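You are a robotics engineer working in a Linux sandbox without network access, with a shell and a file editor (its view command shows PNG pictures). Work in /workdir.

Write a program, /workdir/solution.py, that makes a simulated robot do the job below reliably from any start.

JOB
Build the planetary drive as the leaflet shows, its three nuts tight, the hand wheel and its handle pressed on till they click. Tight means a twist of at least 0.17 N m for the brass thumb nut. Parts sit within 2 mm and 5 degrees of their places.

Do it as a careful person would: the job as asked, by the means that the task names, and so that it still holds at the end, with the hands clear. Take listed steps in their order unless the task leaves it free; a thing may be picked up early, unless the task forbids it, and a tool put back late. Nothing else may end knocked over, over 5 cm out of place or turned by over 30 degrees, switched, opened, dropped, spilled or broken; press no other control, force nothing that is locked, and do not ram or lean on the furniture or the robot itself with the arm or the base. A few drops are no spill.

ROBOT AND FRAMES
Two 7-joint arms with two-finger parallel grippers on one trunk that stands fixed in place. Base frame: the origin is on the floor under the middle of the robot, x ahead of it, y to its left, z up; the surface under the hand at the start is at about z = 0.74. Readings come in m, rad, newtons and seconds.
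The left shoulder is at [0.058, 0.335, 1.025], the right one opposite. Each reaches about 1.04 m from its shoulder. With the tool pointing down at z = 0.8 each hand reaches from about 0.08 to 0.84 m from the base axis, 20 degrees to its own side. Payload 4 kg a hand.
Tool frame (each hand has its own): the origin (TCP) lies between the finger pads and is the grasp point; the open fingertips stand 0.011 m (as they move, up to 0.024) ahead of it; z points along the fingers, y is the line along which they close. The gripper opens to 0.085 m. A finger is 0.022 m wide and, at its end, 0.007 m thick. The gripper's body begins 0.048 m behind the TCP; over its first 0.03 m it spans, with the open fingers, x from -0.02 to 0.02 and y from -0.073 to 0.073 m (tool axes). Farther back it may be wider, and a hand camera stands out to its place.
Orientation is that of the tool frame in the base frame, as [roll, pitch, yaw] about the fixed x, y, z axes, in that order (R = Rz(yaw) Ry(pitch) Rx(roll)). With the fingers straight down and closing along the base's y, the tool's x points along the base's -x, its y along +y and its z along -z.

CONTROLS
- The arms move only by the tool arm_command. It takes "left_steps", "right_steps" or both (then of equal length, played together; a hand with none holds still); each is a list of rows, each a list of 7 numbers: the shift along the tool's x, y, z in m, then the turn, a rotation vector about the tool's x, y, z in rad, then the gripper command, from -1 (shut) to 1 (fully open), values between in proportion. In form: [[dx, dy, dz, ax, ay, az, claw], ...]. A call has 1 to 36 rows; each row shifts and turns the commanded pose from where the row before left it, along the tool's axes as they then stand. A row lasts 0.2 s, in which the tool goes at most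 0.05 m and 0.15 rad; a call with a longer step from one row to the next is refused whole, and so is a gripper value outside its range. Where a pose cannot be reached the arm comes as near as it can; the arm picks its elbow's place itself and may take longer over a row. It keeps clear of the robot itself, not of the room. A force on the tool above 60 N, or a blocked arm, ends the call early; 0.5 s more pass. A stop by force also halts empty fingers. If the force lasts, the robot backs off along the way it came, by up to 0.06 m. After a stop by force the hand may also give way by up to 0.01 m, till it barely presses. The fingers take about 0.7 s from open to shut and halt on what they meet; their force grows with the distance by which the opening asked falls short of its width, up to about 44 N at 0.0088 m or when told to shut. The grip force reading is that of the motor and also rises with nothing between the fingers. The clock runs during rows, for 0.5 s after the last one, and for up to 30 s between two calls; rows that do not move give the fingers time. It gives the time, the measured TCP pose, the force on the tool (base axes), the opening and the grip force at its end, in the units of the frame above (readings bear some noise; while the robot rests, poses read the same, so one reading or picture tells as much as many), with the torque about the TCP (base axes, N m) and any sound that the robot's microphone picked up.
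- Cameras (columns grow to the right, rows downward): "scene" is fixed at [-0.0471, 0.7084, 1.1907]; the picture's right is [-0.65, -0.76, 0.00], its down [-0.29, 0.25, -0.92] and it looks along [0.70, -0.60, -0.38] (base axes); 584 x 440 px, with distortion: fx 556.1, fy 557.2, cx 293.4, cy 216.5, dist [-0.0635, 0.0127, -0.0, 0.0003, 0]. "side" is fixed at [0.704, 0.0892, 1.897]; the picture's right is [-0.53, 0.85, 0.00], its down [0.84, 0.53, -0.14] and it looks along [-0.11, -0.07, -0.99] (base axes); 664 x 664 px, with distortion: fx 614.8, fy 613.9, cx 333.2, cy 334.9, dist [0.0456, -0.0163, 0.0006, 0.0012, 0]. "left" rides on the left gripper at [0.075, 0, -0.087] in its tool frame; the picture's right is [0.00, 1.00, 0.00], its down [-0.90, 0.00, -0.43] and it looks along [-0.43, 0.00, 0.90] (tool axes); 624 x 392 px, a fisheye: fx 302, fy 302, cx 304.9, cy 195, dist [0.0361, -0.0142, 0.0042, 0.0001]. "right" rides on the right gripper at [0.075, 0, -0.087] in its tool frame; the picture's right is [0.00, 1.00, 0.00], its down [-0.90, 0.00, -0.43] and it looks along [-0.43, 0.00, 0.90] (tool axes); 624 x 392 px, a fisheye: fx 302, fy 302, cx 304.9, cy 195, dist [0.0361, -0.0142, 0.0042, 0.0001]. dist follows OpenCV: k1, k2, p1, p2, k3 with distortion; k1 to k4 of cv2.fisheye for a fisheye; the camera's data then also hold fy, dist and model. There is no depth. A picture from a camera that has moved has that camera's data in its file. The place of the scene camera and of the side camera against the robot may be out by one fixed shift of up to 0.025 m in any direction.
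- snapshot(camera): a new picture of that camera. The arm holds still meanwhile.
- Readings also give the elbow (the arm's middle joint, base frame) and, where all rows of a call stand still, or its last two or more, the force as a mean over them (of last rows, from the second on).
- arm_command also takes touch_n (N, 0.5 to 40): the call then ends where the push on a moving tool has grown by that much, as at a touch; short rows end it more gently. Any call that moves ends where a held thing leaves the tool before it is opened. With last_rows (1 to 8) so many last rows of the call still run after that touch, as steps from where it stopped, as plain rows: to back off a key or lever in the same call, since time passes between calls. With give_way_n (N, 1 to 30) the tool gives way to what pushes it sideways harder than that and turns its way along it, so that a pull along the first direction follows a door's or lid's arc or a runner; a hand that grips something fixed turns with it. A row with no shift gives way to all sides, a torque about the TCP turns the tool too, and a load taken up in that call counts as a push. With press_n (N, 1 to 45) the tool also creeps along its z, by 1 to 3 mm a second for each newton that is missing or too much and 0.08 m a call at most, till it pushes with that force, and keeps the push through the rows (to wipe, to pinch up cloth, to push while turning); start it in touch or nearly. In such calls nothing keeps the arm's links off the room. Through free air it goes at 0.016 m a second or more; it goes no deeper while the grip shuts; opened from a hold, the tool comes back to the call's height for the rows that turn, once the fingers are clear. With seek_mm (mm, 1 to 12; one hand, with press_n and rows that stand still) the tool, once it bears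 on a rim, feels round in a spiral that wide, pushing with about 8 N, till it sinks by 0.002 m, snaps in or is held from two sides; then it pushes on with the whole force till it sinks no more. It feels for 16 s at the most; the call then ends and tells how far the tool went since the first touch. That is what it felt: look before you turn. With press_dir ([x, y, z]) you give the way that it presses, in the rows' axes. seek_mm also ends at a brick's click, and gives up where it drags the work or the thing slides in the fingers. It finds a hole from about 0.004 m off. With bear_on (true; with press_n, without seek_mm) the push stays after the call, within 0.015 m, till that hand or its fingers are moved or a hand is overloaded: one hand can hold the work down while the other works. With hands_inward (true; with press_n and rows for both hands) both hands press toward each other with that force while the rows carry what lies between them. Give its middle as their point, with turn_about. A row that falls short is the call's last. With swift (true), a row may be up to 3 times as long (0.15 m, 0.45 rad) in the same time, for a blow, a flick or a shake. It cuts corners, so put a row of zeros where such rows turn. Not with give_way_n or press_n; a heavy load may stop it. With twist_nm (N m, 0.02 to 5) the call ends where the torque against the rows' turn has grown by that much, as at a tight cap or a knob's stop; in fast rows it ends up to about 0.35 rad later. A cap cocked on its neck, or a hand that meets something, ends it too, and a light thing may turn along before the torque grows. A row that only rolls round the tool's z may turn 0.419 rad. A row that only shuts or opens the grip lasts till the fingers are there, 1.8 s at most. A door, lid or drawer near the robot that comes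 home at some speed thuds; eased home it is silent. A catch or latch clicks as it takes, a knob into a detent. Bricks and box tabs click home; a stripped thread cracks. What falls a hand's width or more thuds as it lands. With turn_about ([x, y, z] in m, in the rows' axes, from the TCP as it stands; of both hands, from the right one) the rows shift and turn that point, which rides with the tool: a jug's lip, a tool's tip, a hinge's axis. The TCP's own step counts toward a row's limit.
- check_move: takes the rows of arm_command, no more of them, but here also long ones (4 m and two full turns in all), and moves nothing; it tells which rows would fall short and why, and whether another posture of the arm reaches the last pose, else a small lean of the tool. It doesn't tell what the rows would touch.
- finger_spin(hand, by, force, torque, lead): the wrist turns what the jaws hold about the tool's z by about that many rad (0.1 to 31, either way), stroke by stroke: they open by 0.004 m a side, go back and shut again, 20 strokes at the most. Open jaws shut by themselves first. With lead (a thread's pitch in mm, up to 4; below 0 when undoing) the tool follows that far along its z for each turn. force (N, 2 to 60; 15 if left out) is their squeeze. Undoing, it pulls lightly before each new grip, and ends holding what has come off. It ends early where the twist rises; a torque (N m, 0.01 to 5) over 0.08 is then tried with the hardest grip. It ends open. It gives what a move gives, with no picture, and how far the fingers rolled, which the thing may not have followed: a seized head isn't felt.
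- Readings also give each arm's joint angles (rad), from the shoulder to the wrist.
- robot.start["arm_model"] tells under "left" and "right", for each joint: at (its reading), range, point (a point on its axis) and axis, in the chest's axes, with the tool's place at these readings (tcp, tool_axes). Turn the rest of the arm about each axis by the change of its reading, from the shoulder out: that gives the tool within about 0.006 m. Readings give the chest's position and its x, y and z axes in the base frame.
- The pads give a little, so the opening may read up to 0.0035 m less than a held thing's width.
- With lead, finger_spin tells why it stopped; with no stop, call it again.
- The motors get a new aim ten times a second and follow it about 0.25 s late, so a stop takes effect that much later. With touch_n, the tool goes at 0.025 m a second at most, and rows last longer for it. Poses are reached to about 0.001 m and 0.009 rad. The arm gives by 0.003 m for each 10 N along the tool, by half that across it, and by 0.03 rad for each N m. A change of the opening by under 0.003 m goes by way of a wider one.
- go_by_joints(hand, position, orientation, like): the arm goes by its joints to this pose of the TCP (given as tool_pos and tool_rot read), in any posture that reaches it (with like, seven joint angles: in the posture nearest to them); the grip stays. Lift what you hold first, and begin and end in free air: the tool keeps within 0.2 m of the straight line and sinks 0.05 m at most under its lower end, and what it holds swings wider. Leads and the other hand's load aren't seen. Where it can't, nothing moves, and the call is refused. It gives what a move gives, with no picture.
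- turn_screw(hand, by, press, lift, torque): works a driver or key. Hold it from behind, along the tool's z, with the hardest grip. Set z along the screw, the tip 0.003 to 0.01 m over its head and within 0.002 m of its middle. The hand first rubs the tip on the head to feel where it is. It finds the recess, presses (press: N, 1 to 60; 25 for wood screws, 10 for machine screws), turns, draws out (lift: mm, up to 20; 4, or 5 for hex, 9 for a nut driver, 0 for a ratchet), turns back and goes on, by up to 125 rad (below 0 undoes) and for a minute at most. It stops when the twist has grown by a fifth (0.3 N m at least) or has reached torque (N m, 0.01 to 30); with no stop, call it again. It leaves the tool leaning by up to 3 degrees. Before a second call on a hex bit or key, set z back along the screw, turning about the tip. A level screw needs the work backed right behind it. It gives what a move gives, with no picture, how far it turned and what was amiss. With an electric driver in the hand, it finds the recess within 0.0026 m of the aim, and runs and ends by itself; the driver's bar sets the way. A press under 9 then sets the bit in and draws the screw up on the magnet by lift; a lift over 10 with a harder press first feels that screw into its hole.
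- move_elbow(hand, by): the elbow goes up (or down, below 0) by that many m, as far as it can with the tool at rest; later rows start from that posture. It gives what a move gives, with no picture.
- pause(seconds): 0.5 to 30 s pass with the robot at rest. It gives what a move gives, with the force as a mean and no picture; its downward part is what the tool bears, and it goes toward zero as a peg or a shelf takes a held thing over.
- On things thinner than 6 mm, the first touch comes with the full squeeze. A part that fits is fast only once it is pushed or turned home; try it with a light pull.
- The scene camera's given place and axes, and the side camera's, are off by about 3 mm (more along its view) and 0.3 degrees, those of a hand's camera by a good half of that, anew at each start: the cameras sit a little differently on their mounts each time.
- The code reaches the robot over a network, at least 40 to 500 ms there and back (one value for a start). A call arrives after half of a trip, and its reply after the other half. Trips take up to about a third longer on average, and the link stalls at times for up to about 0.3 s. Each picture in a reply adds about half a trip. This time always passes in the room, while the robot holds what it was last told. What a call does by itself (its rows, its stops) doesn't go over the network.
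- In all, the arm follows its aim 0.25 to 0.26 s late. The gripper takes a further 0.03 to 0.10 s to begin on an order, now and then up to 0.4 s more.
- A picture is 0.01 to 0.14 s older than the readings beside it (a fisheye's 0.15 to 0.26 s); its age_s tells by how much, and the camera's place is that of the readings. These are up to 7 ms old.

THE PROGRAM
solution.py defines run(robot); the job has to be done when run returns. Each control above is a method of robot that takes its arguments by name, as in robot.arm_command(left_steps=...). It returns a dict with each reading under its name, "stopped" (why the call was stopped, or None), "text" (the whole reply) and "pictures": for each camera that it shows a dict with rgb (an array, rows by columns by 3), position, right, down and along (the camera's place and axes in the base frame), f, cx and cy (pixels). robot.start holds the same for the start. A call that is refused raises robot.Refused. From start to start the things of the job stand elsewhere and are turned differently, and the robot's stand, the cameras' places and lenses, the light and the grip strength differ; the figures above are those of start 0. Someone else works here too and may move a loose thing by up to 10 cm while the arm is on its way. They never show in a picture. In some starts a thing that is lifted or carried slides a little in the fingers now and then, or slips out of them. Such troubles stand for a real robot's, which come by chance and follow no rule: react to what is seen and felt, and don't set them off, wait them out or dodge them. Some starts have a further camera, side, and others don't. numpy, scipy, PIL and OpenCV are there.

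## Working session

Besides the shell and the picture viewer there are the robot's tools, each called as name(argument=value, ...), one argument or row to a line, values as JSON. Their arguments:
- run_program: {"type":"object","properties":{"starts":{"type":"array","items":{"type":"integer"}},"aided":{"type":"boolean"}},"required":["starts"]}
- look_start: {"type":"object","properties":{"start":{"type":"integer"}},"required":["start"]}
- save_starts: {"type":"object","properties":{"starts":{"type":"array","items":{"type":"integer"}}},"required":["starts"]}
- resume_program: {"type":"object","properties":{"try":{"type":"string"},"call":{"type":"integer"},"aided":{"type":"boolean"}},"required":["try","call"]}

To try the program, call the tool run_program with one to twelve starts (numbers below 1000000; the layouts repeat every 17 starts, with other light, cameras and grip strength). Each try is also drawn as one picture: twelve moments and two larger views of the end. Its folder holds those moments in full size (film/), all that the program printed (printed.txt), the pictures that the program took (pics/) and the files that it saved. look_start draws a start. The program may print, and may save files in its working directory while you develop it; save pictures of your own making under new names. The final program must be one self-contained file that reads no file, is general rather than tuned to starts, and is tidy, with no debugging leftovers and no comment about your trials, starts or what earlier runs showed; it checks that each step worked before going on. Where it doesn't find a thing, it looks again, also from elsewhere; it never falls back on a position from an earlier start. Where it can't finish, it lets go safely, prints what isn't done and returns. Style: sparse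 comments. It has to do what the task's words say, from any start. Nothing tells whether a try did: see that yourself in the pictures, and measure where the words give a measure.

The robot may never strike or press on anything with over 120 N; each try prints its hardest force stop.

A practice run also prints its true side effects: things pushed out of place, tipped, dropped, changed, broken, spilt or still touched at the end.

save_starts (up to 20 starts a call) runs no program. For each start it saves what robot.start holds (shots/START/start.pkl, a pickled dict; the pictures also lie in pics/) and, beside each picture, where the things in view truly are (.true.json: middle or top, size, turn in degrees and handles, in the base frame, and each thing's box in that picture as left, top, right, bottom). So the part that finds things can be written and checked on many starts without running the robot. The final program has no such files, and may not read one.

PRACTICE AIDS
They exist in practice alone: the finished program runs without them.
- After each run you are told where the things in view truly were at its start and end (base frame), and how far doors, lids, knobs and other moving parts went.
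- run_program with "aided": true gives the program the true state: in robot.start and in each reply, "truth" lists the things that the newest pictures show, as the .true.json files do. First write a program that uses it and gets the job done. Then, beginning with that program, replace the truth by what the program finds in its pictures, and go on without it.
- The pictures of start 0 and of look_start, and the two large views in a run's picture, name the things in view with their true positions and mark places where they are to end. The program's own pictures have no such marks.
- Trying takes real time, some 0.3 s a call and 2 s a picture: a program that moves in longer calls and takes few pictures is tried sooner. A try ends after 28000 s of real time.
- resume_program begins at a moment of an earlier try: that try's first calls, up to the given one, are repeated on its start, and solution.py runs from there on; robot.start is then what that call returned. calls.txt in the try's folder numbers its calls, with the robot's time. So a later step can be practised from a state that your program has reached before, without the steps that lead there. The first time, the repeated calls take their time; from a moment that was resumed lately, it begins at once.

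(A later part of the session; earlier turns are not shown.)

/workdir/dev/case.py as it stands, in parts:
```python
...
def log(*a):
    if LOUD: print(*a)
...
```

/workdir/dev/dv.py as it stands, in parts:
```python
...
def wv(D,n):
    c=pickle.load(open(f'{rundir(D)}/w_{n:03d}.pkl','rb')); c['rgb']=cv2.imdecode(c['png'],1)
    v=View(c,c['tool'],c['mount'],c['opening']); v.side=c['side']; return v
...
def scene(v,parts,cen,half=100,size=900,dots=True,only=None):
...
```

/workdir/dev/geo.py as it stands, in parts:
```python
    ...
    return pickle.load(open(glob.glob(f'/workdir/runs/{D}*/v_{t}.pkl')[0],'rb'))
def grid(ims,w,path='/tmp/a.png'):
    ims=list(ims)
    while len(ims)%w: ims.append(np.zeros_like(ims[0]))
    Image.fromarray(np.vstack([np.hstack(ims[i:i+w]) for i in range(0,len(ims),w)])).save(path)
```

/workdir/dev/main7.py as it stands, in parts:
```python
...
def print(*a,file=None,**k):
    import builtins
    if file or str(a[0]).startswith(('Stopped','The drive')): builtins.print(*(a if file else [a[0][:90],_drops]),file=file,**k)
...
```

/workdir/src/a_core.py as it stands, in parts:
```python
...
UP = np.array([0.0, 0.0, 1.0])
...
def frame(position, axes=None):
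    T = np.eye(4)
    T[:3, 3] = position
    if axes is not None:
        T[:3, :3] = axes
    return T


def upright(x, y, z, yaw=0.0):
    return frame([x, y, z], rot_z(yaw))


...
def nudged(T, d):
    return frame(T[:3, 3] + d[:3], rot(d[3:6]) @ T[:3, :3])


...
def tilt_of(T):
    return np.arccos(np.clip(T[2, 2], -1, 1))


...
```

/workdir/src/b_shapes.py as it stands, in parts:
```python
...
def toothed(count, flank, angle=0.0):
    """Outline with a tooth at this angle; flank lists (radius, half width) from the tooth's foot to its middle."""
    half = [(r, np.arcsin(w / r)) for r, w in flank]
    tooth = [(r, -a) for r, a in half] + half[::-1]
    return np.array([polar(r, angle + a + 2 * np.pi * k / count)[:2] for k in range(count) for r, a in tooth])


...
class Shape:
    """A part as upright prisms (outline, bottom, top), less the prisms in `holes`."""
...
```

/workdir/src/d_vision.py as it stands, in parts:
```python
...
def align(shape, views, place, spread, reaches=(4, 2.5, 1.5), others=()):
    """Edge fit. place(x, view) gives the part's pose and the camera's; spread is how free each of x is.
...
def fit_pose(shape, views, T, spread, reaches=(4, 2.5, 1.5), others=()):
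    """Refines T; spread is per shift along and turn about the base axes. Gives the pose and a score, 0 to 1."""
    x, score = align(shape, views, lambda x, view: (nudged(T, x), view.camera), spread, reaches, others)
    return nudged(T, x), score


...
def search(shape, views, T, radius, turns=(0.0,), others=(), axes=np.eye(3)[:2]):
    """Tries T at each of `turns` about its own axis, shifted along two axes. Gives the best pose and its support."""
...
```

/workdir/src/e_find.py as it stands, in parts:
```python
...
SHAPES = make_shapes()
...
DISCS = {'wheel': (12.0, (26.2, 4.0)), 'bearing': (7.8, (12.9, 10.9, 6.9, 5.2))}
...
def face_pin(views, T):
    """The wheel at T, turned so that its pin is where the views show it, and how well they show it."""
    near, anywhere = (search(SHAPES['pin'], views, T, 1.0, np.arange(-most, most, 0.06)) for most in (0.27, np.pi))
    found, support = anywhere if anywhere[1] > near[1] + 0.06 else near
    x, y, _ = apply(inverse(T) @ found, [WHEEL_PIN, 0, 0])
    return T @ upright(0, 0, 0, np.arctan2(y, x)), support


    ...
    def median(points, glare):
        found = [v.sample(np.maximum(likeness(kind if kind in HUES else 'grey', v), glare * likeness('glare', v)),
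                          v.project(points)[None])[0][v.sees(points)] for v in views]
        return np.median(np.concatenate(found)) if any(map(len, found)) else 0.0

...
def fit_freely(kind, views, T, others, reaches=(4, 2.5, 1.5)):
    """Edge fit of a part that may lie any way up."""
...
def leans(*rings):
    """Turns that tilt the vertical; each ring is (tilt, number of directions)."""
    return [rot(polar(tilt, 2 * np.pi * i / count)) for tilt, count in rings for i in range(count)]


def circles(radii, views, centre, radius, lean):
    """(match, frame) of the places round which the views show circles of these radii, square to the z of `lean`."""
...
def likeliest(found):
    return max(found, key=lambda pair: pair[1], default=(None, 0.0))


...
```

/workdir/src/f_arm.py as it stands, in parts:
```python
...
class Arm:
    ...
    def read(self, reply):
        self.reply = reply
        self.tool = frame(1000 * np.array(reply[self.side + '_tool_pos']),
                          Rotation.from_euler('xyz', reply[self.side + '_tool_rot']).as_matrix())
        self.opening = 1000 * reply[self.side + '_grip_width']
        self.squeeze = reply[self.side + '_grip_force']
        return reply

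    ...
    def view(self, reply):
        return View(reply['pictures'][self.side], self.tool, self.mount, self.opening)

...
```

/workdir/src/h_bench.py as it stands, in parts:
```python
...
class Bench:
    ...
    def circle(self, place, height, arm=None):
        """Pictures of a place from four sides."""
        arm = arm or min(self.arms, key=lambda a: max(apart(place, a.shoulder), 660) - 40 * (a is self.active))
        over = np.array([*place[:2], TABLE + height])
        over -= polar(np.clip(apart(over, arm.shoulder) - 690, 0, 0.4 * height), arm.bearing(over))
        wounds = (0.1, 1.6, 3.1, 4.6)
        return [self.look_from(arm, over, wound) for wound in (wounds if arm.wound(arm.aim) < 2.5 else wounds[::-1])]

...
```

View /workdir/runs/043_start55/film.png

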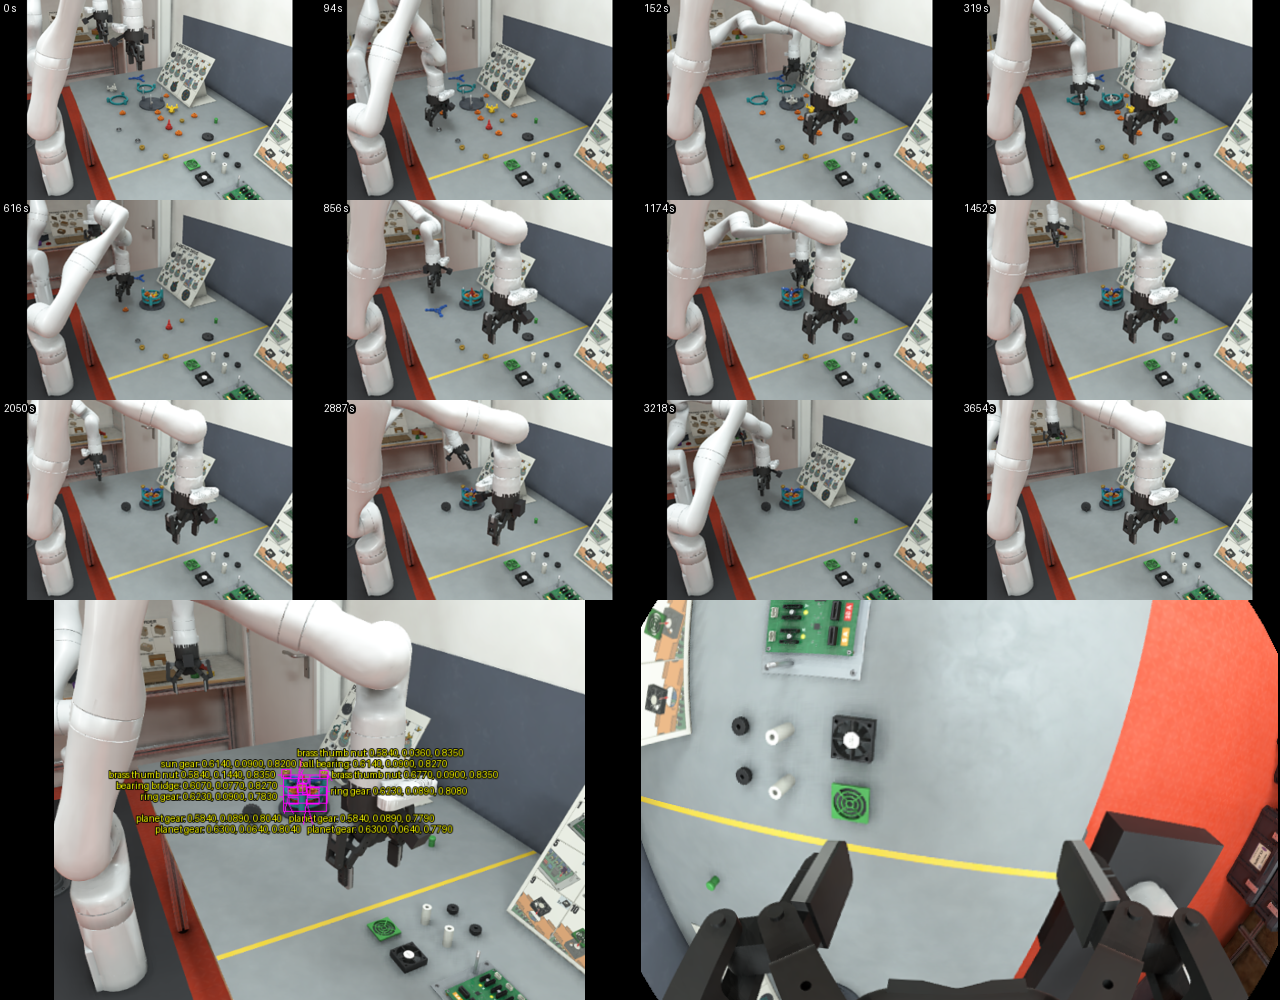

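```bash
cd /workdir; sed -n '/===== 17/,$p' runs/043_start55/log.txt | grep "look\|traced\|stand up\|disc wheel" | sed -n 1,34p | cut -c1-140; cat dev/case.py | head -40; cat dev/retrace.py; grep -n "wheel\|'pin'" -A3 src/c_parts.py
```

```text
[871 1596s]    (look 166 right) [-0.1  1.1 -0.3  0.9  0.2  1.2 -0.8]
[884 1624s]    (look 167 left) [ 0.2  0.9 -0.6  1.1  0.4  1.3  2.8]
[886 1627s]    (look 168 left) [ 0.3  0.8 -0.2  1.1  0.2  1.3  1.5]
[888 1631s]    (look 169 left) [ 0.5  0.8  0.1  1.1 -0.1  1.3  0.1]
[890 1635s]    (look 170 left) [ 0.6  0.8  0.5  1.1 -0.4  1.3 -1.2]
[890 1635s]     disc wheel at [614.  90. 848.] match 73 tilt 180 inside 0.02 floats False score 0.52
[890 1635s]     disc wheel at [646. 145. 752.] match 22 tilt 141 inside 0.55 floats False score 0.14
[890 1635s]     disc wheel at [623. 206. 746.] match 17 tilt 157 inside 0.60 floats False score 0.07
[892 1643s]    (look 171 left) [ 0.6  0.8  0.5  1.  -0.4  1.4 -1.2]
[894 1646s]    (look 172 left) [ 0.5  0.8  0.2  1.  -0.1  1.3  0.1]
[896 1650s]    (look 173 left) [ 0.3  0.8 -0.2  1.   0.1  1.3  1.5]
[898 1653s]    (look 174 left) [ 0.2  0.8 -0.5  1.   0.4  1.4  2.8]
[898 1653s]     disc wheel at [614.  90. 848.] match 72 tilt 178 inside 0.01 floats False score 0.42
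[898 1653s]     disc wheel at [594.  76. 815.] match 20 tilt 157 inside 0.35 floats False score 0.23
[898 1653s]     disc wheel at [615.  72. 848.] match 18 tilt 37 inside 0.04 floats False score 0.14
[898 1653s]   traced wheel score 0.40 at [614.2  89.6 849.1] tilt 178
[899 1653s] stand up wheel left [614.  90. 849.] tilt 178 wound 1.2 lean 48 width 54
[913 1683s]    (look 175 left) [-0.1  0.8 -1.1  1.6  0.8  1.2  2.4]
[915 1687s]    (look 176 left) [ 0.1  0.6 -0.7  1.6  0.5  1.1  1.1]
[917 1691s]    (look 177 left) [ 0.3  0.5 -0.3  1.6  0.2  1.  -0.1]
[919 1695s]    (look 178 left) [ 0.6  0.5  0.1  1.6 -0.   1.  -1.4]
[919 1695s]     disc wheel at [460. 107. 761.] match 76 tilt 161 inside 0.00 floats False score 0.56
[919 1695s]     disc wheel at [517. 118. 749.] match 14 tilt 144 inside 0.39 floats False score 0.13
[919 1695s]     disc wheel at [444.  71. 854.] match 13 tilt 154 inside 0.00 floats True score 0.03
[919 1695s]     disc wheel at [532.  95. 860.] match 12 tilt 141 inside 0.00 floats True score 0.16
[919 1695s]     disc wheel at [489.  90. 842.] match 12 tilt 153 inside 0.00 floats True score 0.08
[919 1695s]     disc wheel at [506.  78. 758.] match 12 tilt 137 inside 0.08 floats False score 0.11
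[922 1704s]    (look 179 left) [ 0.5  0.6  0.1  1.8 -0.   0.8 -1.4]
[924 1707s]    (look 180 left) [ 0.3  0.6 -0.4  1.8  0.3  0.8 -0.2]
[926 1711s]    (look 181 left) [ 0.   0.7 -0.8  1.7  0.6  0.9  1. ]
[928 1714s]    (look 182 left) [-0.1  0.9 -1.1  1.7  0.9  1.1  2.3]
[928 1714s]     disc wheel at [460. 107. 758.] match 67 tilt 161 inside 0.00 floats False score 0.56
[928 1714s]     disc wheel at [465. 121. 746.] match 41 tilt 172 inside 0.41 floats False score 0.14
[928 1714s]     disc wheel at [484. 116. 848.] match 15 tilt 142 inside 0.00 floats True score 0.09
import sys,glob,json; sys.path.insert(0,'/workdir/dev')
def log(*a):
    if LOUD: print(*a)
LOUD=True
exec(open('/workdir/dev/dv.py').read())
for f in sorted(glob.glob('/workdir/src/[f-j]_*.py')): exec(open(f).read())
def pv(run,name):
    c=json.load(open(f'/workdir/runs/{run}/pics/{name}.json')); c['rgb']=cv2.imread(f'/workdir/runs/{run}/pics/{name}.png')[...,::-1]
    return View(c,camT(c)@inverse(MOUNT0),MOUNT0,85)
def stack(base,n):
    """Known (kind, pose) pairs after n steps."""
    j=Job.__new__(Job); j.base=Part('base',base); j.built=[]; j.loose=[]
    for s in j.list_steps()[:n]: j.built.append(Part(s.kind,s.seat()))
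    return [('base',base)]+[(p.kind,p.pose) for p in j.built]
class R: pass
def bench(start,known,fallen):
    r=R(); r.start=pickle.load(open(f'/workdir/shots/{start%17}/start.pkl','rb'))
    job=Job(r); job.base=Part('base',[T for k,T in known if k=='base'][0]); job.built=[Part(k,T) for k,T in known if k!='base']; job.loose=[fallen]
    job.active=job.arms[0]
    for a in job.arms: a.can_follow=lambda *p:True
    return job
def after(run,text):
    L=open(f'/workdir/runs/{run}/log.txt').read().split('\n'); i=[n for n,l in enumerate(L) if text in l][0]
    n=int([l for l in L[i:] if '(look' in l][0].split('look')[1].split()[0]); return n,wraw(run,n)['parts']
exec(open('/workdir/dev/case.py').read())
import re,time
np.set_printoptions(suppress=True); LOUD='-v' in sys.argv
for d in [x for a in sys.argv[1:] if a[0]!='-' for x in sorted(glob.glob(f'/workdir/runs/{a}*'))]:
    D=d.split('/')[-1]; looks=[]; last=None; leaf=state(D,0)['leaflet']
    for l in open(d+'/log.txt'):
        m=re.search(r'\(look (\d+)',l)
        if m: looks.append(int(m[1]))
        m=re.search(r'traced (.*) score (\S+) at \[(.*)\] tilt (\d+)',l)
        if not m or float(m[2])<0.3: continue
        p=np.array(m[3].split(),float); kind=m[1]
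        if (p[2]<742 and int(m[4])<4) or (last is not None and np.linalg.norm(p-last)<3): continue
        last=p; V=[wv(D,n) for n in looks[-8:-4]]
        if sum(v.sees(p[None])[0] for v in V)<3 or np.ptp([v.tool[2,3] for v in V])>30 or V[0].tool[2,3]<895: continue
        known=wraw(D,looks[-1])['parts']; known=known[-1:]+known[:-1]+[('leaflet',leaf)]
        t=time.time(); T,s=find_stray(kind,V,known,np.mean([v.tool[:3,3] for v in V],0),140)
        print(D[-3:],looks[-8],kind,f'was {m[2]} tilt {m[4]}:',f'{s:.2f}',T is not None and f'off {np.linalg.norm(T[:3,3]-p):.1f} tilt {np.degrees(tilt_of(T)):.0f}',f'{time.time()-t:.0f}s',flush=True)
54:        'wheel': Shape([(toothed(18, [(25.0, 3.5), (25.7, 2.3), (27.0, 1.2)], 0.04), 0, 12), PIN], [(circle(4.1), 0, 12)]),
55:        'pin': Shape([PIN]),
56-        'handle': Shape([(circle(7.9), 0, 18), (circle(9.3), 18, 23.8)]),
57-        'leaflet': Sheet(),
58-    }
```

```bash
cd /workdir; cat > /tmp/a.py <<'E'
exec(open('/workdir/dev/case.py').read())
D='043_start55'
ims=[]
L=open(f'runs/{D}/log.txt').read().split('\n')
for n,c in [(166,(713,-318,745))]+[(n,(614,90,848)) for n in (167,168,171,172,173)]+[(n,(460,107,758)) for n in (179,180,181)]+[(n,(444,62,750)) for n in (195,196,197)]+[(n,(458,84,765)) for n in (199,200,201,202)]:
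    v=wv(D,n); im=scene(v,[],c,60,340,False); cv2.putText(im,str(n),(4,16),0,0.55,(255,255,0),1); ims.append(im)
Image.fromarray(np.vstack([np.hstack(ims[i:i+4]) for i in range(0,16,4)])).save('/tmp/a.png')
E
python /tmp/a.py; grep -n "^PIN\|PIN =" src/c_parts.py
```

```text
1:STUD_CIRCLE, PIN_CIRCLE, WHEEL_PIN = 62.0, 30.0, 17.9
4:PIN = circle(3.6, (WHEEL_PIN, 0)), 12, 26.2
```

View /tmp/a.png

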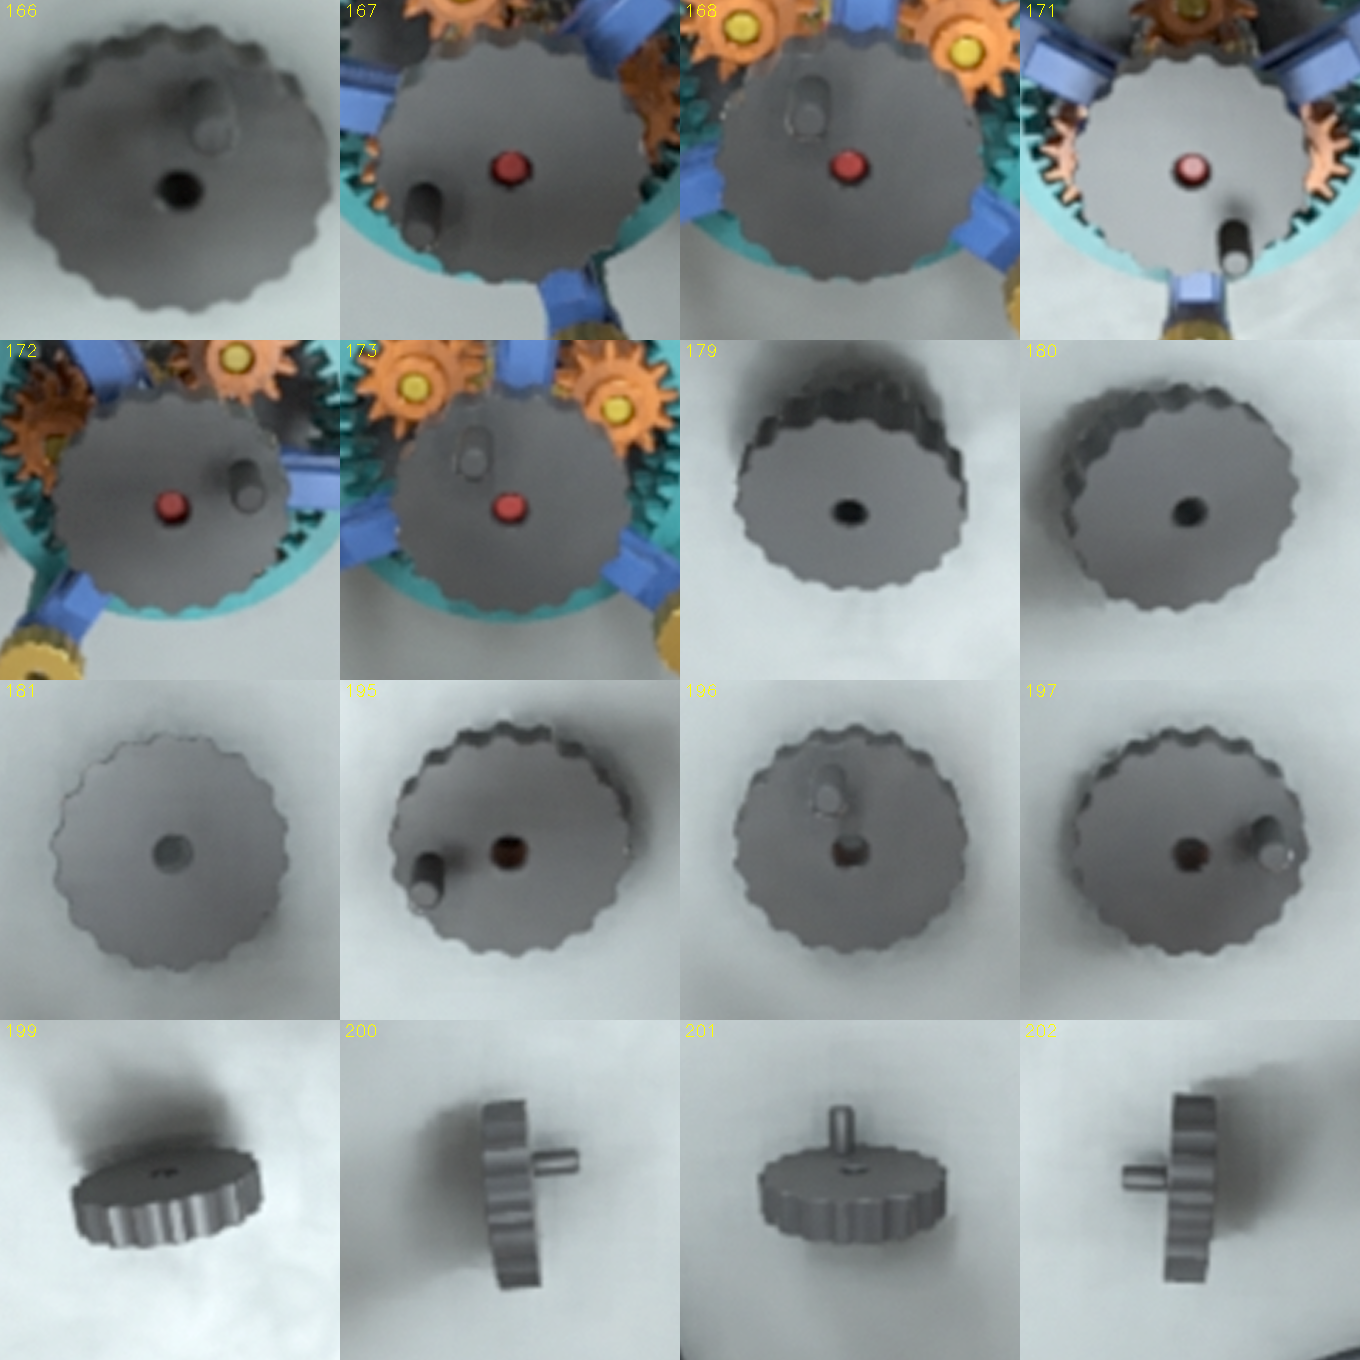

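```bash
cd /workdir; cat src/d_vision.py | sed -n 40,167p; cat > /tmp/a.py <<'E'
exec(open('/workdir/dev/case.py').read())
import re
np.set_printoptions(suppress=True,linewidth=200)
for d in sorted(glob.glob('runs/04[23]*')+glob.glob('runs/036*')+glob.glob('runs/03[89]*')+glob.glob('runs/032*')):
    looks=[]
    for l in open(d+'/log.txt'):
        m=re.search(r'\(look (\d+)',l)
        if m: looks.append(int(m[1]))
        if 'traced wheel' in l and ' at ' in l: print(d[5:],looks[-8],l.strip())
E
python /tmp/a.py | head -40
```

```text
        ray = apply(inverse(self.tool), points) - eye
        ray[np.abs(ray) < 1e-6] = 1e-6
        for low, high in finger_boxes(self.opening):
            a, b = (low - 1 - eye) / ray, (high + 1 - eye) / ray
            enter, leave = np.minimum(a, b).max(-1), np.maximum(a, b).min(-1)
            seen &= (enter > leave) | (enter > 1)
        return seen


def visible_edges(shape, T, view, others=()):
    """Edge points of `shape` at T that the view shows, past the (shape, pose) pairs in `others`."""
    eye = view.camera[:3, 3]
    points, directions = shape.edges(apply(inverse(T), eye))
    world = apply(T, points)
    keep = view.sees(world) & (np.linalg.norm(
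        view.project(apply(T, points + directions)) - view.project(world), axis=1)
        > 0.3 * view.focal[0] / np.linalg.norm(world - eye, axis=1))
    for other, pose in others:
        if keep.any():
            back = inverse(pose)
            keep[keep] = ~other.hides(apply(back, world[keep] + 0.3 * UP), apply(back, eye))
    return points[keep], directions[keep]


def image_normals(view, to_camera, points, directions):
    uv = view.pixels(apply(to_camera, points))
    along = view.pixels(apply(to_camera, points + 0.1 * directions)) - uv
    along /= np.linalg.norm(along, axis=1)[:, None] + 1e-12
    return uv, along[:, ::-1] * [1, -1]


def nearest_edges(view, uv, normal, reach):
    """For each point, the offset along its normal to the likeliest edge, and a weight for it."""
    steps = np.arange(-np.ceil(reach) - 1.5, np.ceil(reach) + 1.6, 0.5)
    profile = view.sample(view.smooth, uv[:, None] + normal[:, None] * steps[:, None])
    slope = np.linalg.norm(profile[:, 2:] - profile[:, :-2], axis=2)
    before, here, after = slope[:, :-2], slope[:, 1:-1], slope[:, 2:]
    at = steps[2:-2]
    peak = (here >= before) & (here > after)
    best = np.argmax(peak * np.sqrt(here) * np.exp(-0.5 * (at / (0.6 * reach)) ** 2), axis=1)
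    pick = np.arange(len(uv)), best
    offset = at[best] + 0.25 * (before[pick] - after[pick]) / np.minimum(before[pick] - 2 * here[pick] + after[pick], -1e-3)
    strength = here[pick] ** 2
    return offset, peak[pick] * strength / (strength + 8.0 ** 2)


def align(shape, views, place, spread, reaches=(4, 2.5, 1.5), others=()):
    """Edge fit. place(x, view) gives the part's pose and the camera's; spread is how free each of x is.

    Gives x and a score, 0 to 1."""
    spread = np.asarray(spread, float)
    x, free = np.zeros(len(spread)), np.flatnonzero(spread)
    score = 0.0

    def to_camera(x, view):
        part, camera = place(x, view)
        return inverse(camera) @ part

    for reach in reaches:
        edges = [(v, *visible_edges(shape, v.camera @ to_camera(x, v), v, others)) for v in views]
        edges = [e for e in edges if len(e[1]) > 5]
        if not edges:
            return x, 0.0
        for _ in range(3):
            J, error, weight = [], [], []
            for view, points, directions in edges:
                uv, normal = image_normals(view, to_camera(x, view), points, directions)
                offset, trust = nearest_edges(view, uv, normal, reach)
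                columns = []
                for i in free:
                    step = np.zeros(len(x))
                    step[i] = 1e-3 * spread[i]
                    columns.append(((view.pixels(apply(to_camera(x + step, view), points)) - uv) * normal).sum(1) * 1e3)
                J.append(np.array(columns).T)
                error.append(offset)
                weight.append(trust)
            J, error, weight = np.vstack(J), np.concatenate(error), np.concatenate(weight)
            step, prior = np.zeros(len(free)), x[free] / spread[free]
            for _ in range(4):
                w = weight / (1 + ((error - J @ step) / (0.35 * reach)) ** 2)
                step = np.linalg.solve((J.T * w) @ J + np.eye(len(free)), (J.T * w) @ error - prior)
            x[free] += step * spread[free]
        score = float(np.mean(weight * np.exp(-((error - J @ step) / 0.8) ** 2)))
    return x, score


def fit_pose(shape, views, T, spread, reaches=(4, 2.5, 1.5), others=()):
    """Refines T; spread is per shift along and turn about the base axes. Gives the pose and a score, 0 to 1."""
    x, score = align(shape, views, lambda x, view: (nudged(T, x), view.camera), spread, reaches, others)
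    return nudged(T, x), score


def edge_field(image):
    """Per pixel, the doubled angle of the edge's normal as a vector of length 0 (flat) to 1."""
    gx, gy = (cv2.Sobel(image, cv2.CV_32F, *d) / 8 for d in ((1, 0), (0, 1)))
    xx, yy, xy = (gx * gx).sum(2), (gy * gy).sum(2), (gx * gy).sum(2)
    total = xx + yy
    floor = 25 + 0.5 * cv2.GaussianBlur(total, (0, 0), 2.0)
    return cv2.GaussianBlur(np.dstack([xx - yy, 2 * xy]) / (total + floor)[..., None], (0, 0), 0.7)


def search(shape, views, T, radius, turns=(0.0,), others=(), axes=np.eye(3)[:2]):
    """Tries T at each of `turns` about its own axis, shifted along two axes. Gives the best pose and its support."""
    step = 1.4 * min(np.linalg.norm(v.camera[:3, 3] - T[:3, 3]) / v.focal[0] for v in views)
    line = np.arange(-np.ceil(radius / step), np.ceil(radius / step) + 1) * step
    shifts = np.stack(np.meshgrid(line, line), -1).reshape(-1, 2)
    shifts = shifts[np.linalg.norm(shifts, axis=1) <= radius + step / 2]
    best = (T, -1.0)
    for turn in turns:
        pose = T @ upright(0, 0, 0, turn)
        total, count = np.zeros(len(shifts)), 0
        for view in views:
            points, directions = visible_edges(shape, pose, view, others)
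            every = len(points) // 300 + 1
            points, directions = points[::every], directions[::every]
            if len(points) < 5:
                continue
            uv, normal = image_normals(view, inverse(view.camera) @ pose, points, directions)
            moves = np.array([view.project(apply(pose, points) + a) - uv for a in axes])
            field = view.sample(view.field, uv + np.tensordot(shifts, moves, 1))
            total += field[..., 0] @ (normal[:, 0] ** 2 - normal[:, 1] ** 2) + field[..., 1] @ (2 * normal.prod(1))
            count += len(points)
        i = np.argmax(total)
        if count and total[i] / count > best[1]:
            best = shifted(pose, shifts[i] @ axes), total[i] / count
    return best


036_start119 297 [1124 2170s]   traced wheel score 0.41 at [734.1 -85.6 759.9] tilt 160
036_start119 305 [1155 2248s]   traced wheel score 0.54 at [489.4  46.9 740.1] tilt 0
039_start147 76 [523 992s]   traced wheel score 0.60 at [566.8 -77.3 740.2] tilt 0
043_start52 140 [739 1378s]   traced wheel score 0.53 at [ 659.1 -174.3  759.2] tilt 162
043_start52 148 [770 1460s]   traced wheel score 0.48 at [458.6  -3.7 765.7] tilt 90
043_start52 156 [800 1541s]   traced wheel score 0.58 at [455.   -1.9 759.1] tilt 161
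043_start52 164 [828 1596s]   traced wheel score 0.49 at [448.3   4.6 739.5] tilt 0
043_start55 167 [898 1653s]   traced wheel score 0.40 at [614.2  89.6 849.1] tilt 178
043_start55 175 [928 1714s]   traced wheel score 0.56 at [459.9 107.3 759.7] tilt 161
043_start55 183 [949 1783s]   traced wheel score 0.54 at [459.9 107.3 759.4] tilt 161
043_start55 191 [980 1844s]   traced wheel score 0.53 at [443.9  61.9 751.9] tilt 180
043_start55 199 [1010 1924s]   traced wheel score 0.16 at [457.9  83.6 764.5] tilt 143
043_start55 207 [1028 2012s]   traced wheel score 0.15 at [454.7  81.5 758. ] tilt 148
043_start55 223 [1064 2137s]   traced wheel score 0.14 at [457.9  86.3 755.4] tilt 167
043_start55 251 [1129 2400s]   traced wheel score 0.19 at [460.7  90.  769.9] tilt 121
043_start55 259 [1146 2487s]   traced wheel score 0.14 at [457.9  86.  756.9] tilt 165
043_start55 283 [1206 2706s]   traced wheel score 0.14 at [456.2  83.1 768.6] tilt 146
043_start55 311 [1271 2963s]   traced wheel score 0.18 at [460.   90.7 770.6] tilt 122
043_start55 339 [1338 3229s]   traced wheel score 0.19 at [461.5  91.8 771.7] tilt 127
043_start55 347 [1354 3314s]   traced wheel score 0.18 at [460.1  90.4 770.1] tilt 120
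043_start55 367 [1402 3482s]   traced wheel score 0.09 at [457.9  85.3 755.7] tilt 166
043_start55 375 [1421 3577s]   traced wheel score 0.22 at [803.6 349.1 829. ] tilt 141
043_start58 135 [836 1654s]   traced wheel score 0.43 at [614.2  90.1 848.7] tilt 180
043_start58 143 [865 1731s]   traced wheel score 0.55 at [431.   51.2 760.2] tilt 161
043_start58 155 [904 1839s]   traced wheel score 0.59 at [454.6  59.4 740.4] tilt 0
```

```bash
cd /workdir; cat > /tmp/a.py <<'E'
exec(open('/workdir/dev/case.py').read())
LOUD=False
np.set_printoptions(suppress=True,linewidth=200)
C=[('036_start119',297,(734,-86,760),0),('036_start119',305,(489,47,752),1),('039_start147',76,(567,-77,752),1),('043_start52',140,(659,-174,759),0),('043_start52',156,(455,-2,759),0),('043_start52',164,(448,5,752),1),
('043_start55',167,(614,90,849),1),('043_start55',175,(460,107,760),0),('043_start55',191,(444,62,752),1),('043_start58',135,(614,90,849),1),('043_start58',143,(431,51,760),0),('043_start58',155,(455,59,752),1)]
shape=SHAPES['wheel']; bare=Shape([(toothed(18, [(25.0, 3.5), (25.7, 2.3), (27.0, 1.2)], 0.04), 0, 12)], [(circle(4.1), 0, 12)])
for D,n,c,up in C:
    for k in (0,4):
        V=[wv(D,n+k+i) for i in range(4)]
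        face=max(circles(DISCS['wheel'][1],V,np.array(c,float),20,np.eye(3)),key=lambda p:p[0])[1]
        poses=[face @ frame(0 * UP, tilt) @ upright(0, 0, -12) for tilt in leans((0.0, 1), (0.2, 6), (0.42, 10), (0.65, 12))]
        T = likeliest(search(shape, V, T, 3.0, axes=face[:3, :2].T) for T in poses)[0]
        s1=face_pin(V,T)[1]
        T2,sc=fit_freely('wheel',V,T,[])
        P,s2=face_pin(V,T2)
        sup=np.array([search(SHAPES['pin'],V,T2,1.0,[a])[1] for a in np.arange(0,6.28,0.06)])
        P3,s3=fit_pose(SHAPES['pin'],V,P,(0.5,0.5,0.5,0,0,0.03),(2,1.5))
        print(D[-3:],n+k,'UP  ' if up else 'down',f'tilt {np.degrees(tilt_of(T)):.0f}->{np.degrees(tilt_of(T2)):.0f} support {s1:.2f} refit {s2:.2f} median {np.median(sup):.2f} align {s3:.2f} sc {sc:.2f}',flush=True)
E
python /tmp/a.py
```

```text
119 297 down tilt 11->18 support -0.00 refit -0.00 median 0.01 align 0.09 sc 0.52
119 301 down tilt 11->19 support 0.06 refit 0.06 median 0.00 align 0.07 sc 0.37
119 305 UP   tilt 0->1 support 0.28 refit 0.27 median 0.02 align 0.46 sc 0.53
119 309 UP   tilt 0->1 support 0.34 refit 0.34 median 0.01 align 0.50 sc 0.52
147 76 UP   tilt 11->0 support 0.22 refit 0.33 median 0.01 align 0.50 sc 0.59
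147 80 UP   tilt 0->5 support 0.30 refit 0.32 median 0.01 align 0.42 sc 0.38
t52 140 down tilt 24->19 support 0.04 refit 0.07 median -0.01 align 0.12 sc 0.50
t52 144 down tilt 24->18 support 0.03 refit 0.02 median 0.01 align 0.07 sc 0.51
t52 156 down tilt 24->19 support 0.04 refit 0.03 median 0.01 align 0.06 sc 0.54
t52 160 down tilt 24->19 support 0.02 refit 0.02 median 0.01 align 0.05 sc 0.53
t52 164 UP   tilt 0->0 support 0.34 refit 0.35 median 0.02 align 0.53 sc 0.55
t52 168 UP   tilt 0->0 support 0.34 refit 0.35 median 0.01 align 0.49 sc 0.53
t55 167 UP   tilt 24->21 support 0.16 refit 0.15 median 0.02 align 0.25 sc 0.20
t55 171 UP   tilt 24->11 support 0.14 refit 0.25 median 0.01 align 0.32 sc 0.26
t55 175 down tilt 24->19 support 0.02 refit 0.01 median 0.01 align 0.02 sc 0.52
t55 179 down tilt 24->19 support 0.03 refit 0.03 median 0.01 align 0.03 sc 0.52
t55 191 UP   tilt 24->1 support 0.03 refit 0.36 median 0.02 align 0.62 sc 0.57
t55 195 UP   tilt 0->3 support 0.16 refit 0.29 median 0.01 align 0.48 sc 0.21
t58 135 UP   tilt 24->24 support 0.11 refit 0.08 median 0.01 align 0.16 sc 0.20
t58 139 UP   tilt 24->2 support 0.06 refit 0.35 median 0.00 align 0.45 sc 0.42
t58 143 down tilt 11->19 support 0.02 refit 0.01 median 0.01 align 0.04 sc 0.57
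t58 147 down tilt 24->19 support 0.03 refit 0.02 median 0.01 align 0.03 sc 0.50
t58 155 UP   tilt 0->0 support 0.40 refit 0.40 median 0.02 align 0.59 sc 0.56
t58 159 UP   tilt 0->0 support 0.41 refit 0.41 median 0.01 align 0.50 sc 0.55
```

```bash
cd /workdir; cat > /tmp/a.py <<'E'
exec(open('/workdir/dev/case.py').read())
import time
LOUD=False
np.set_printoptions(suppress=True,linewidth=200)
C=[('036_start119',297,(734,-86,760),0),('036_start119',305,(489,47,752),1),('039_start147',76,(567,-77,752),1),('043_start52',140,(659,-174,759),0),('043_start52',164,(448,5,752),1),
('043_start55',167,(614,90,849),1),('043_start55',175,(460,107,760),0),('043_start55',191,(444,62,752),1),('043_start58',135,(614,90,849),1),('043_start58',143,(431,51,760),0),('043_start58',155,(455,59,752),1)]
shape=SHAPES['wheel']; bare=Shape([(toothed(18, [(25.0, 3.5), (25.7, 2.3), (27.0, 1.2)], 0.04), 0, 12)], [(circle(4.1), 0, 12)])
smooth=Shape([(circle(26.2), 0, 12)], [(circle(4.1), 0, 12)])
for D,n,c,up in C:
    for k in (0,4):
        V=[wv(D,n+k+i) for i in range(4)]
        face=max(circles(DISCS['wheel'][1],V,np.array(c,float),20,np.eye(3)),key=lambda p:p[0])[1]
        poses=[face @ frame(0 * UP, tilt) @ upright(0, 0, -12) for tilt in leans((0.0, 1), (0.2, 6), (0.42, 10), (0.65, 12))]
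        out=[]
        for sh,turns in ((smooth,(0.0,)),(bare,np.arange(4)*np.pi/36)):
            t=time.time()
            T = likeliest(search(sh, V, T, 3.0, turns, axes=face[:3, :2].T) for T in poses)[0]
            x, sc = align(sh, V, lambda x, view: (T @ nudged(np.eye(4), x), view.camera),(2, 2, 2, 0.1, 0.1, 0.1*(sh is bare)))
            T2=T @ nudged(np.eye(4), x)
            P,s2=face_pin(V,T2)
            out.append(f'tilt {np.degrees(tilt_of(T)):.0f}->{np.degrees(tilt_of(T2)):.0f} pin {s2:.2f} sc {sc:.2f} {time.time()-t:.1f}s')
        print(D[-3:],n+k,'UP  ' if up else 'down',' | '.join(out),flush=True)
E
python /tmp/a.py; grep -n "^\[1001\|^\[1010" runs/043_start55/log.txt | cut -c1-150 | head -50
```

```text
119 297 down tilt 24->19 pin -0.00 sc 0.45 0.6s | tilt 24->18 pin -0.01 sc 0.56 1.5s
119 301 down tilt 24->19 pin 0.00 sc 0.33 0.6s | tilt 24->20 pin 0.06 sc 0.42 1.5s
119 305 UP   tilt 0->3 pin 0.28 sc 0.49 0.6s | tilt 0->1 pin 0.27 sc 0.58 1.5s
119 309 UP   tilt 0->2 pin 0.34 sc 0.39 0.6s | tilt 0->1 pin 0.34 sc 0.58 1.5s
147 76 UP   tilt 0->1 pin 0.32 sc 0.52 0.6s | tilt 0->0 pin 0.29 sc 0.64 1.6s
147 80 UP   tilt 0->3 pin 0.36 sc 0.39 0.7s | tilt 0->0 pin 0.36 sc 0.63 1.6s
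t52 140 down tilt 24->19 pin 0.08 sc 0.56 0.6s | tilt 24->19 pin 0.07 sc 0.55 1.4s
t52 144 down tilt 24->20 pin 0.02 sc 0.39 0.7s | tilt 24->18 pin 0.02 sc 0.56 1.5s
t52 164 UP   tilt 0->3 pin 0.34 sc 0.47 0.6s | tilt 0->0 pin 0.34 sc 0.60 1.5s
t52 168 UP   tilt 0->0 pin 0.35 sc 0.37 0.6s | tilt 0->0 pin 0.36 sc 0.59 1.4s
t55 167 UP   tilt 0->1 pin 0.38 sc 0.32 0.6s | tilt 0->0 pin 0.38 sc 0.52 1.4s
t55 171 UP   tilt 0->1 pin 0.38 sc 0.37 0.6s | tilt 0->0 pin 0.38 sc 0.53 1.4s
t55 175 down tilt 24->20 pin 0.02 sc 0.48 0.6s | tilt 24->19 pin 0.01 sc 0.56 1.4s
t55 179 down tilt 24->20 pin 0.03 sc 0.42 0.6s | tilt 24->19 pin 0.03 sc 0.57 1.5s
t55 191 UP   tilt 0->2 pin 0.36 sc 0.52 0.6s | tilt 0->0 pin 0.36 sc 0.62 1.4s
t55 195 UP   tilt 0->0 pin 0.33 sc 0.41 0.6s | tilt 0->0 pin 0.34 sc 0.61 1.4s
t58 135 UP   tilt 0->1 pin 0.38 sc 0.31 0.6s | tilt 0->0 pin 0.40 sc 0.51 1.4s
t58 139 UP   tilt 0->0 pin 0.34 sc 0.36 0.6s | tilt 0->0 pin 0.37 sc 0.53 1.5s
t58 143 down tilt 24->20 pin 0.01 sc 0.52 0.6s | tilt 24->19 pin 0.01 sc 0.63 1.5s
t58 147 down tilt 24->20 pin 0.03 sc 0.39 0.6s | tilt 24->19 pin 0.02 sc 0.55 1.5s
t58 155 UP   tilt 0->1 pin 0.40 sc 0.48 0.6s | tilt 0->0 pin 0.40 sc 0.61 1.4s
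t58 159 UP   tilt 0->2 pin 0.41 sc 0.39 0.6s | tilt 0->0 pin 0.41 sc 0.61 1.4s
849:[1010 1924s]    (look 206 left) [ 0.9  0.6  0.5  1.7 -0.4  0.9 -1.1]
850:[1010 1924s]     disc wheel at [460.  89. 746.] match 40 tilt 169 inside 0.47 floats False score 0.15
851:[1010 1924s]     disc wheel at [488. 104. 848.] match 17 tilt 142 inside 0.00 floats True score 0.07
852:[1010 1924s]     disc wheel at [514. 100. 839.] match 15 tilt 167 inside 0.00 floats True score 0.09
853:[1010 1924s]     disc wheel at [474. 112. 863.] match 14 tilt 146 inside 0.00 floats True score 0.11
854:[1010 1924s]     disc wheel at [444. 104. 824.] match 13 tilt 155 inside 0.00 floats True score 0.07
855:[1010 1924s]     disc wheel at [515.  59. 860.] match 13 tilt 143 inside 0.00 floats True score 0.06
856:[1010 1924s]     disc wheel at [433.  60. 860.] match 13 tilt 142 inside 0.00 floats True score 0.05
857:[1010 1924s]     disc wheel at [506.  48. 845.] match 12 tilt 155 inside 0.00 floats True score 0.13
858:[1010 1924s]     stray wheel misfit 1.50 tilt 154 at [487. 163. 785.] low 20.3 score 0.02
859:[1010 1924s]     stray wheel misfit 1.50 tilt 27 at [487. 163. 785.] low 27.7 score 0.02
860:[1010 1924s]     stray wheel misfit 1.51 tilt 139 at [489. 164. 786.] low 23.8 score 0.02
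861:[1010 1924s]     stray wheel misfit 1.51 tilt 0 at [484. 163. 785.] low 38.3 score 0.02
862:[1010 1924s]     stray wheel misfit 1.52 tilt 2 at [484. 162. 745.] low -1.5 score 0.02
863:[1010 1924s]     stray wheel misfit 1.51 tilt 179 at [484. 162. 785.] low 24.6 score 0.02
864:[1010 1924s]     stray wheel misfit 1.53 tilt 178 at [484. 164. 760.] low 0.6 score 0.02
865:[1010 1924s]     stray wheel misfit 1.07 tilt 9 at [429. 138. 896.] low 145.2 score 0.06
866:[1010 1924s]     stray wheel misfit 1.05 tilt 174 at [428. 138. 898.] low 138.7 score 0.07
867:[1010 1924s]     stray wheel misfit 1.09 tilt 61 at [427. 139. 889.] low 123.3 score 0.06
868:[1010 1924s]     stray wheel misfit 1.11 tilt 122 at [431. 139. 890.] low 123.9 score 0.08
869:[1010 1924s]     stray wheel misfit 1.08 tilt 1 at [428. 139. 896.] low 149.5 score 0.06
870:[1010 1924s]     stray wheel misfit 2.70 tilt 2 at [430. 135. 746.] low -1.7 score 0.05
871:[1010 1924s]     stray wheel misfit 1.09 tilt 180 at [430. 139. 896.] low 136.3 score 0.07
872:[1010 1924s]     stray wheel misfit 2.71 tilt 178 at [427. 138. 759.] low -2.1 score 0.04
873:[1010 1924s]     stray wheel misfit 1.51 tilt 46 at [502.  82. 895.] low 131.9 score 0.06
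874:[1010 1924s]     stray wheel misfit 1.59 tilt 127 at [500.  83. 891.] low 123.7 score 0.06
875:[1010 1924s]     stray wheel misfit 1.65 tilt 61 at [499.  80. 895.] low 128.6 score 0.06
876:[1010 1924s]     stray wheel misfit 1.65 tilt 70 at [498.  85. 891.] low 123.7 score 0.07
877:[1010 1924s]     stray wheel misfit 1.79 tilt 1 at [501.  83. 896.] low 149.5 score 0.05
878:[1010 1924s]     stray wheel misfit 2.70 tilt 4 at [504.  83. 748.] low -0.3 score 0.08
879:[1010 1924s]     stray wheel misfit 1.73 tilt 180 at [502.  83. 896.] low 135.8 score 0.05
880:[1010 1924s]     stray wheel misfit 2.63 tilt 173 at [505.  84. 761.] low -1.1 score 0.05
881:[1010 1924s]     disc wheel at [461.  87. 744.] match 36 tilt 161 inside 0.46 floats False score 0.15
882:[1010 1924s]     disc wheel at [464.  84. 756.] match 33 tilt 155 inside 0.08 floats False score 0.13
883:[1010 1924s]     disc wheel at [460.  89. 745.] match 33 tilt 159 inside 0.53 floats False score 0.14
884:[1010 1924s]     disc wheel at [463.  84. 758.] match 32 tilt 156 inside 0.08 floats False score 0.16
885:[1010 1924s]     disc wheel at [460.  89. 744.] match 31 tilt 134 inside 0.54 floats False score 0.15
886:[1010 1924s]     disc wheel at [458.  98. 750.] match 31 tilt 147 inside 0.24 floats False score 0.18
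887:[1010 1924s]     disc wheel at [462.  87. 744.] match 31 tilt 149 inside 0.51 floats False score 0.15
888:[1010 1924s]     disc wheel at [461.  88. 745.] match 30 tilt 149 inside 0.55 floats False score 0.13
889:[1010 1924s]   traced wheel score 0.16 at [457.9  83.6 764.5] tilt 143
890:[1010 1924s] wheel 0.19(461,87) 0.04(473,150) 0.01(527,202) 0.02(461,207)
891:[1010 1924s] STATE 17 call 1010
892:[1010 1924s] ===== 17 wheel
893:[1010 1924s] TROUBLE no wheel in sight
```

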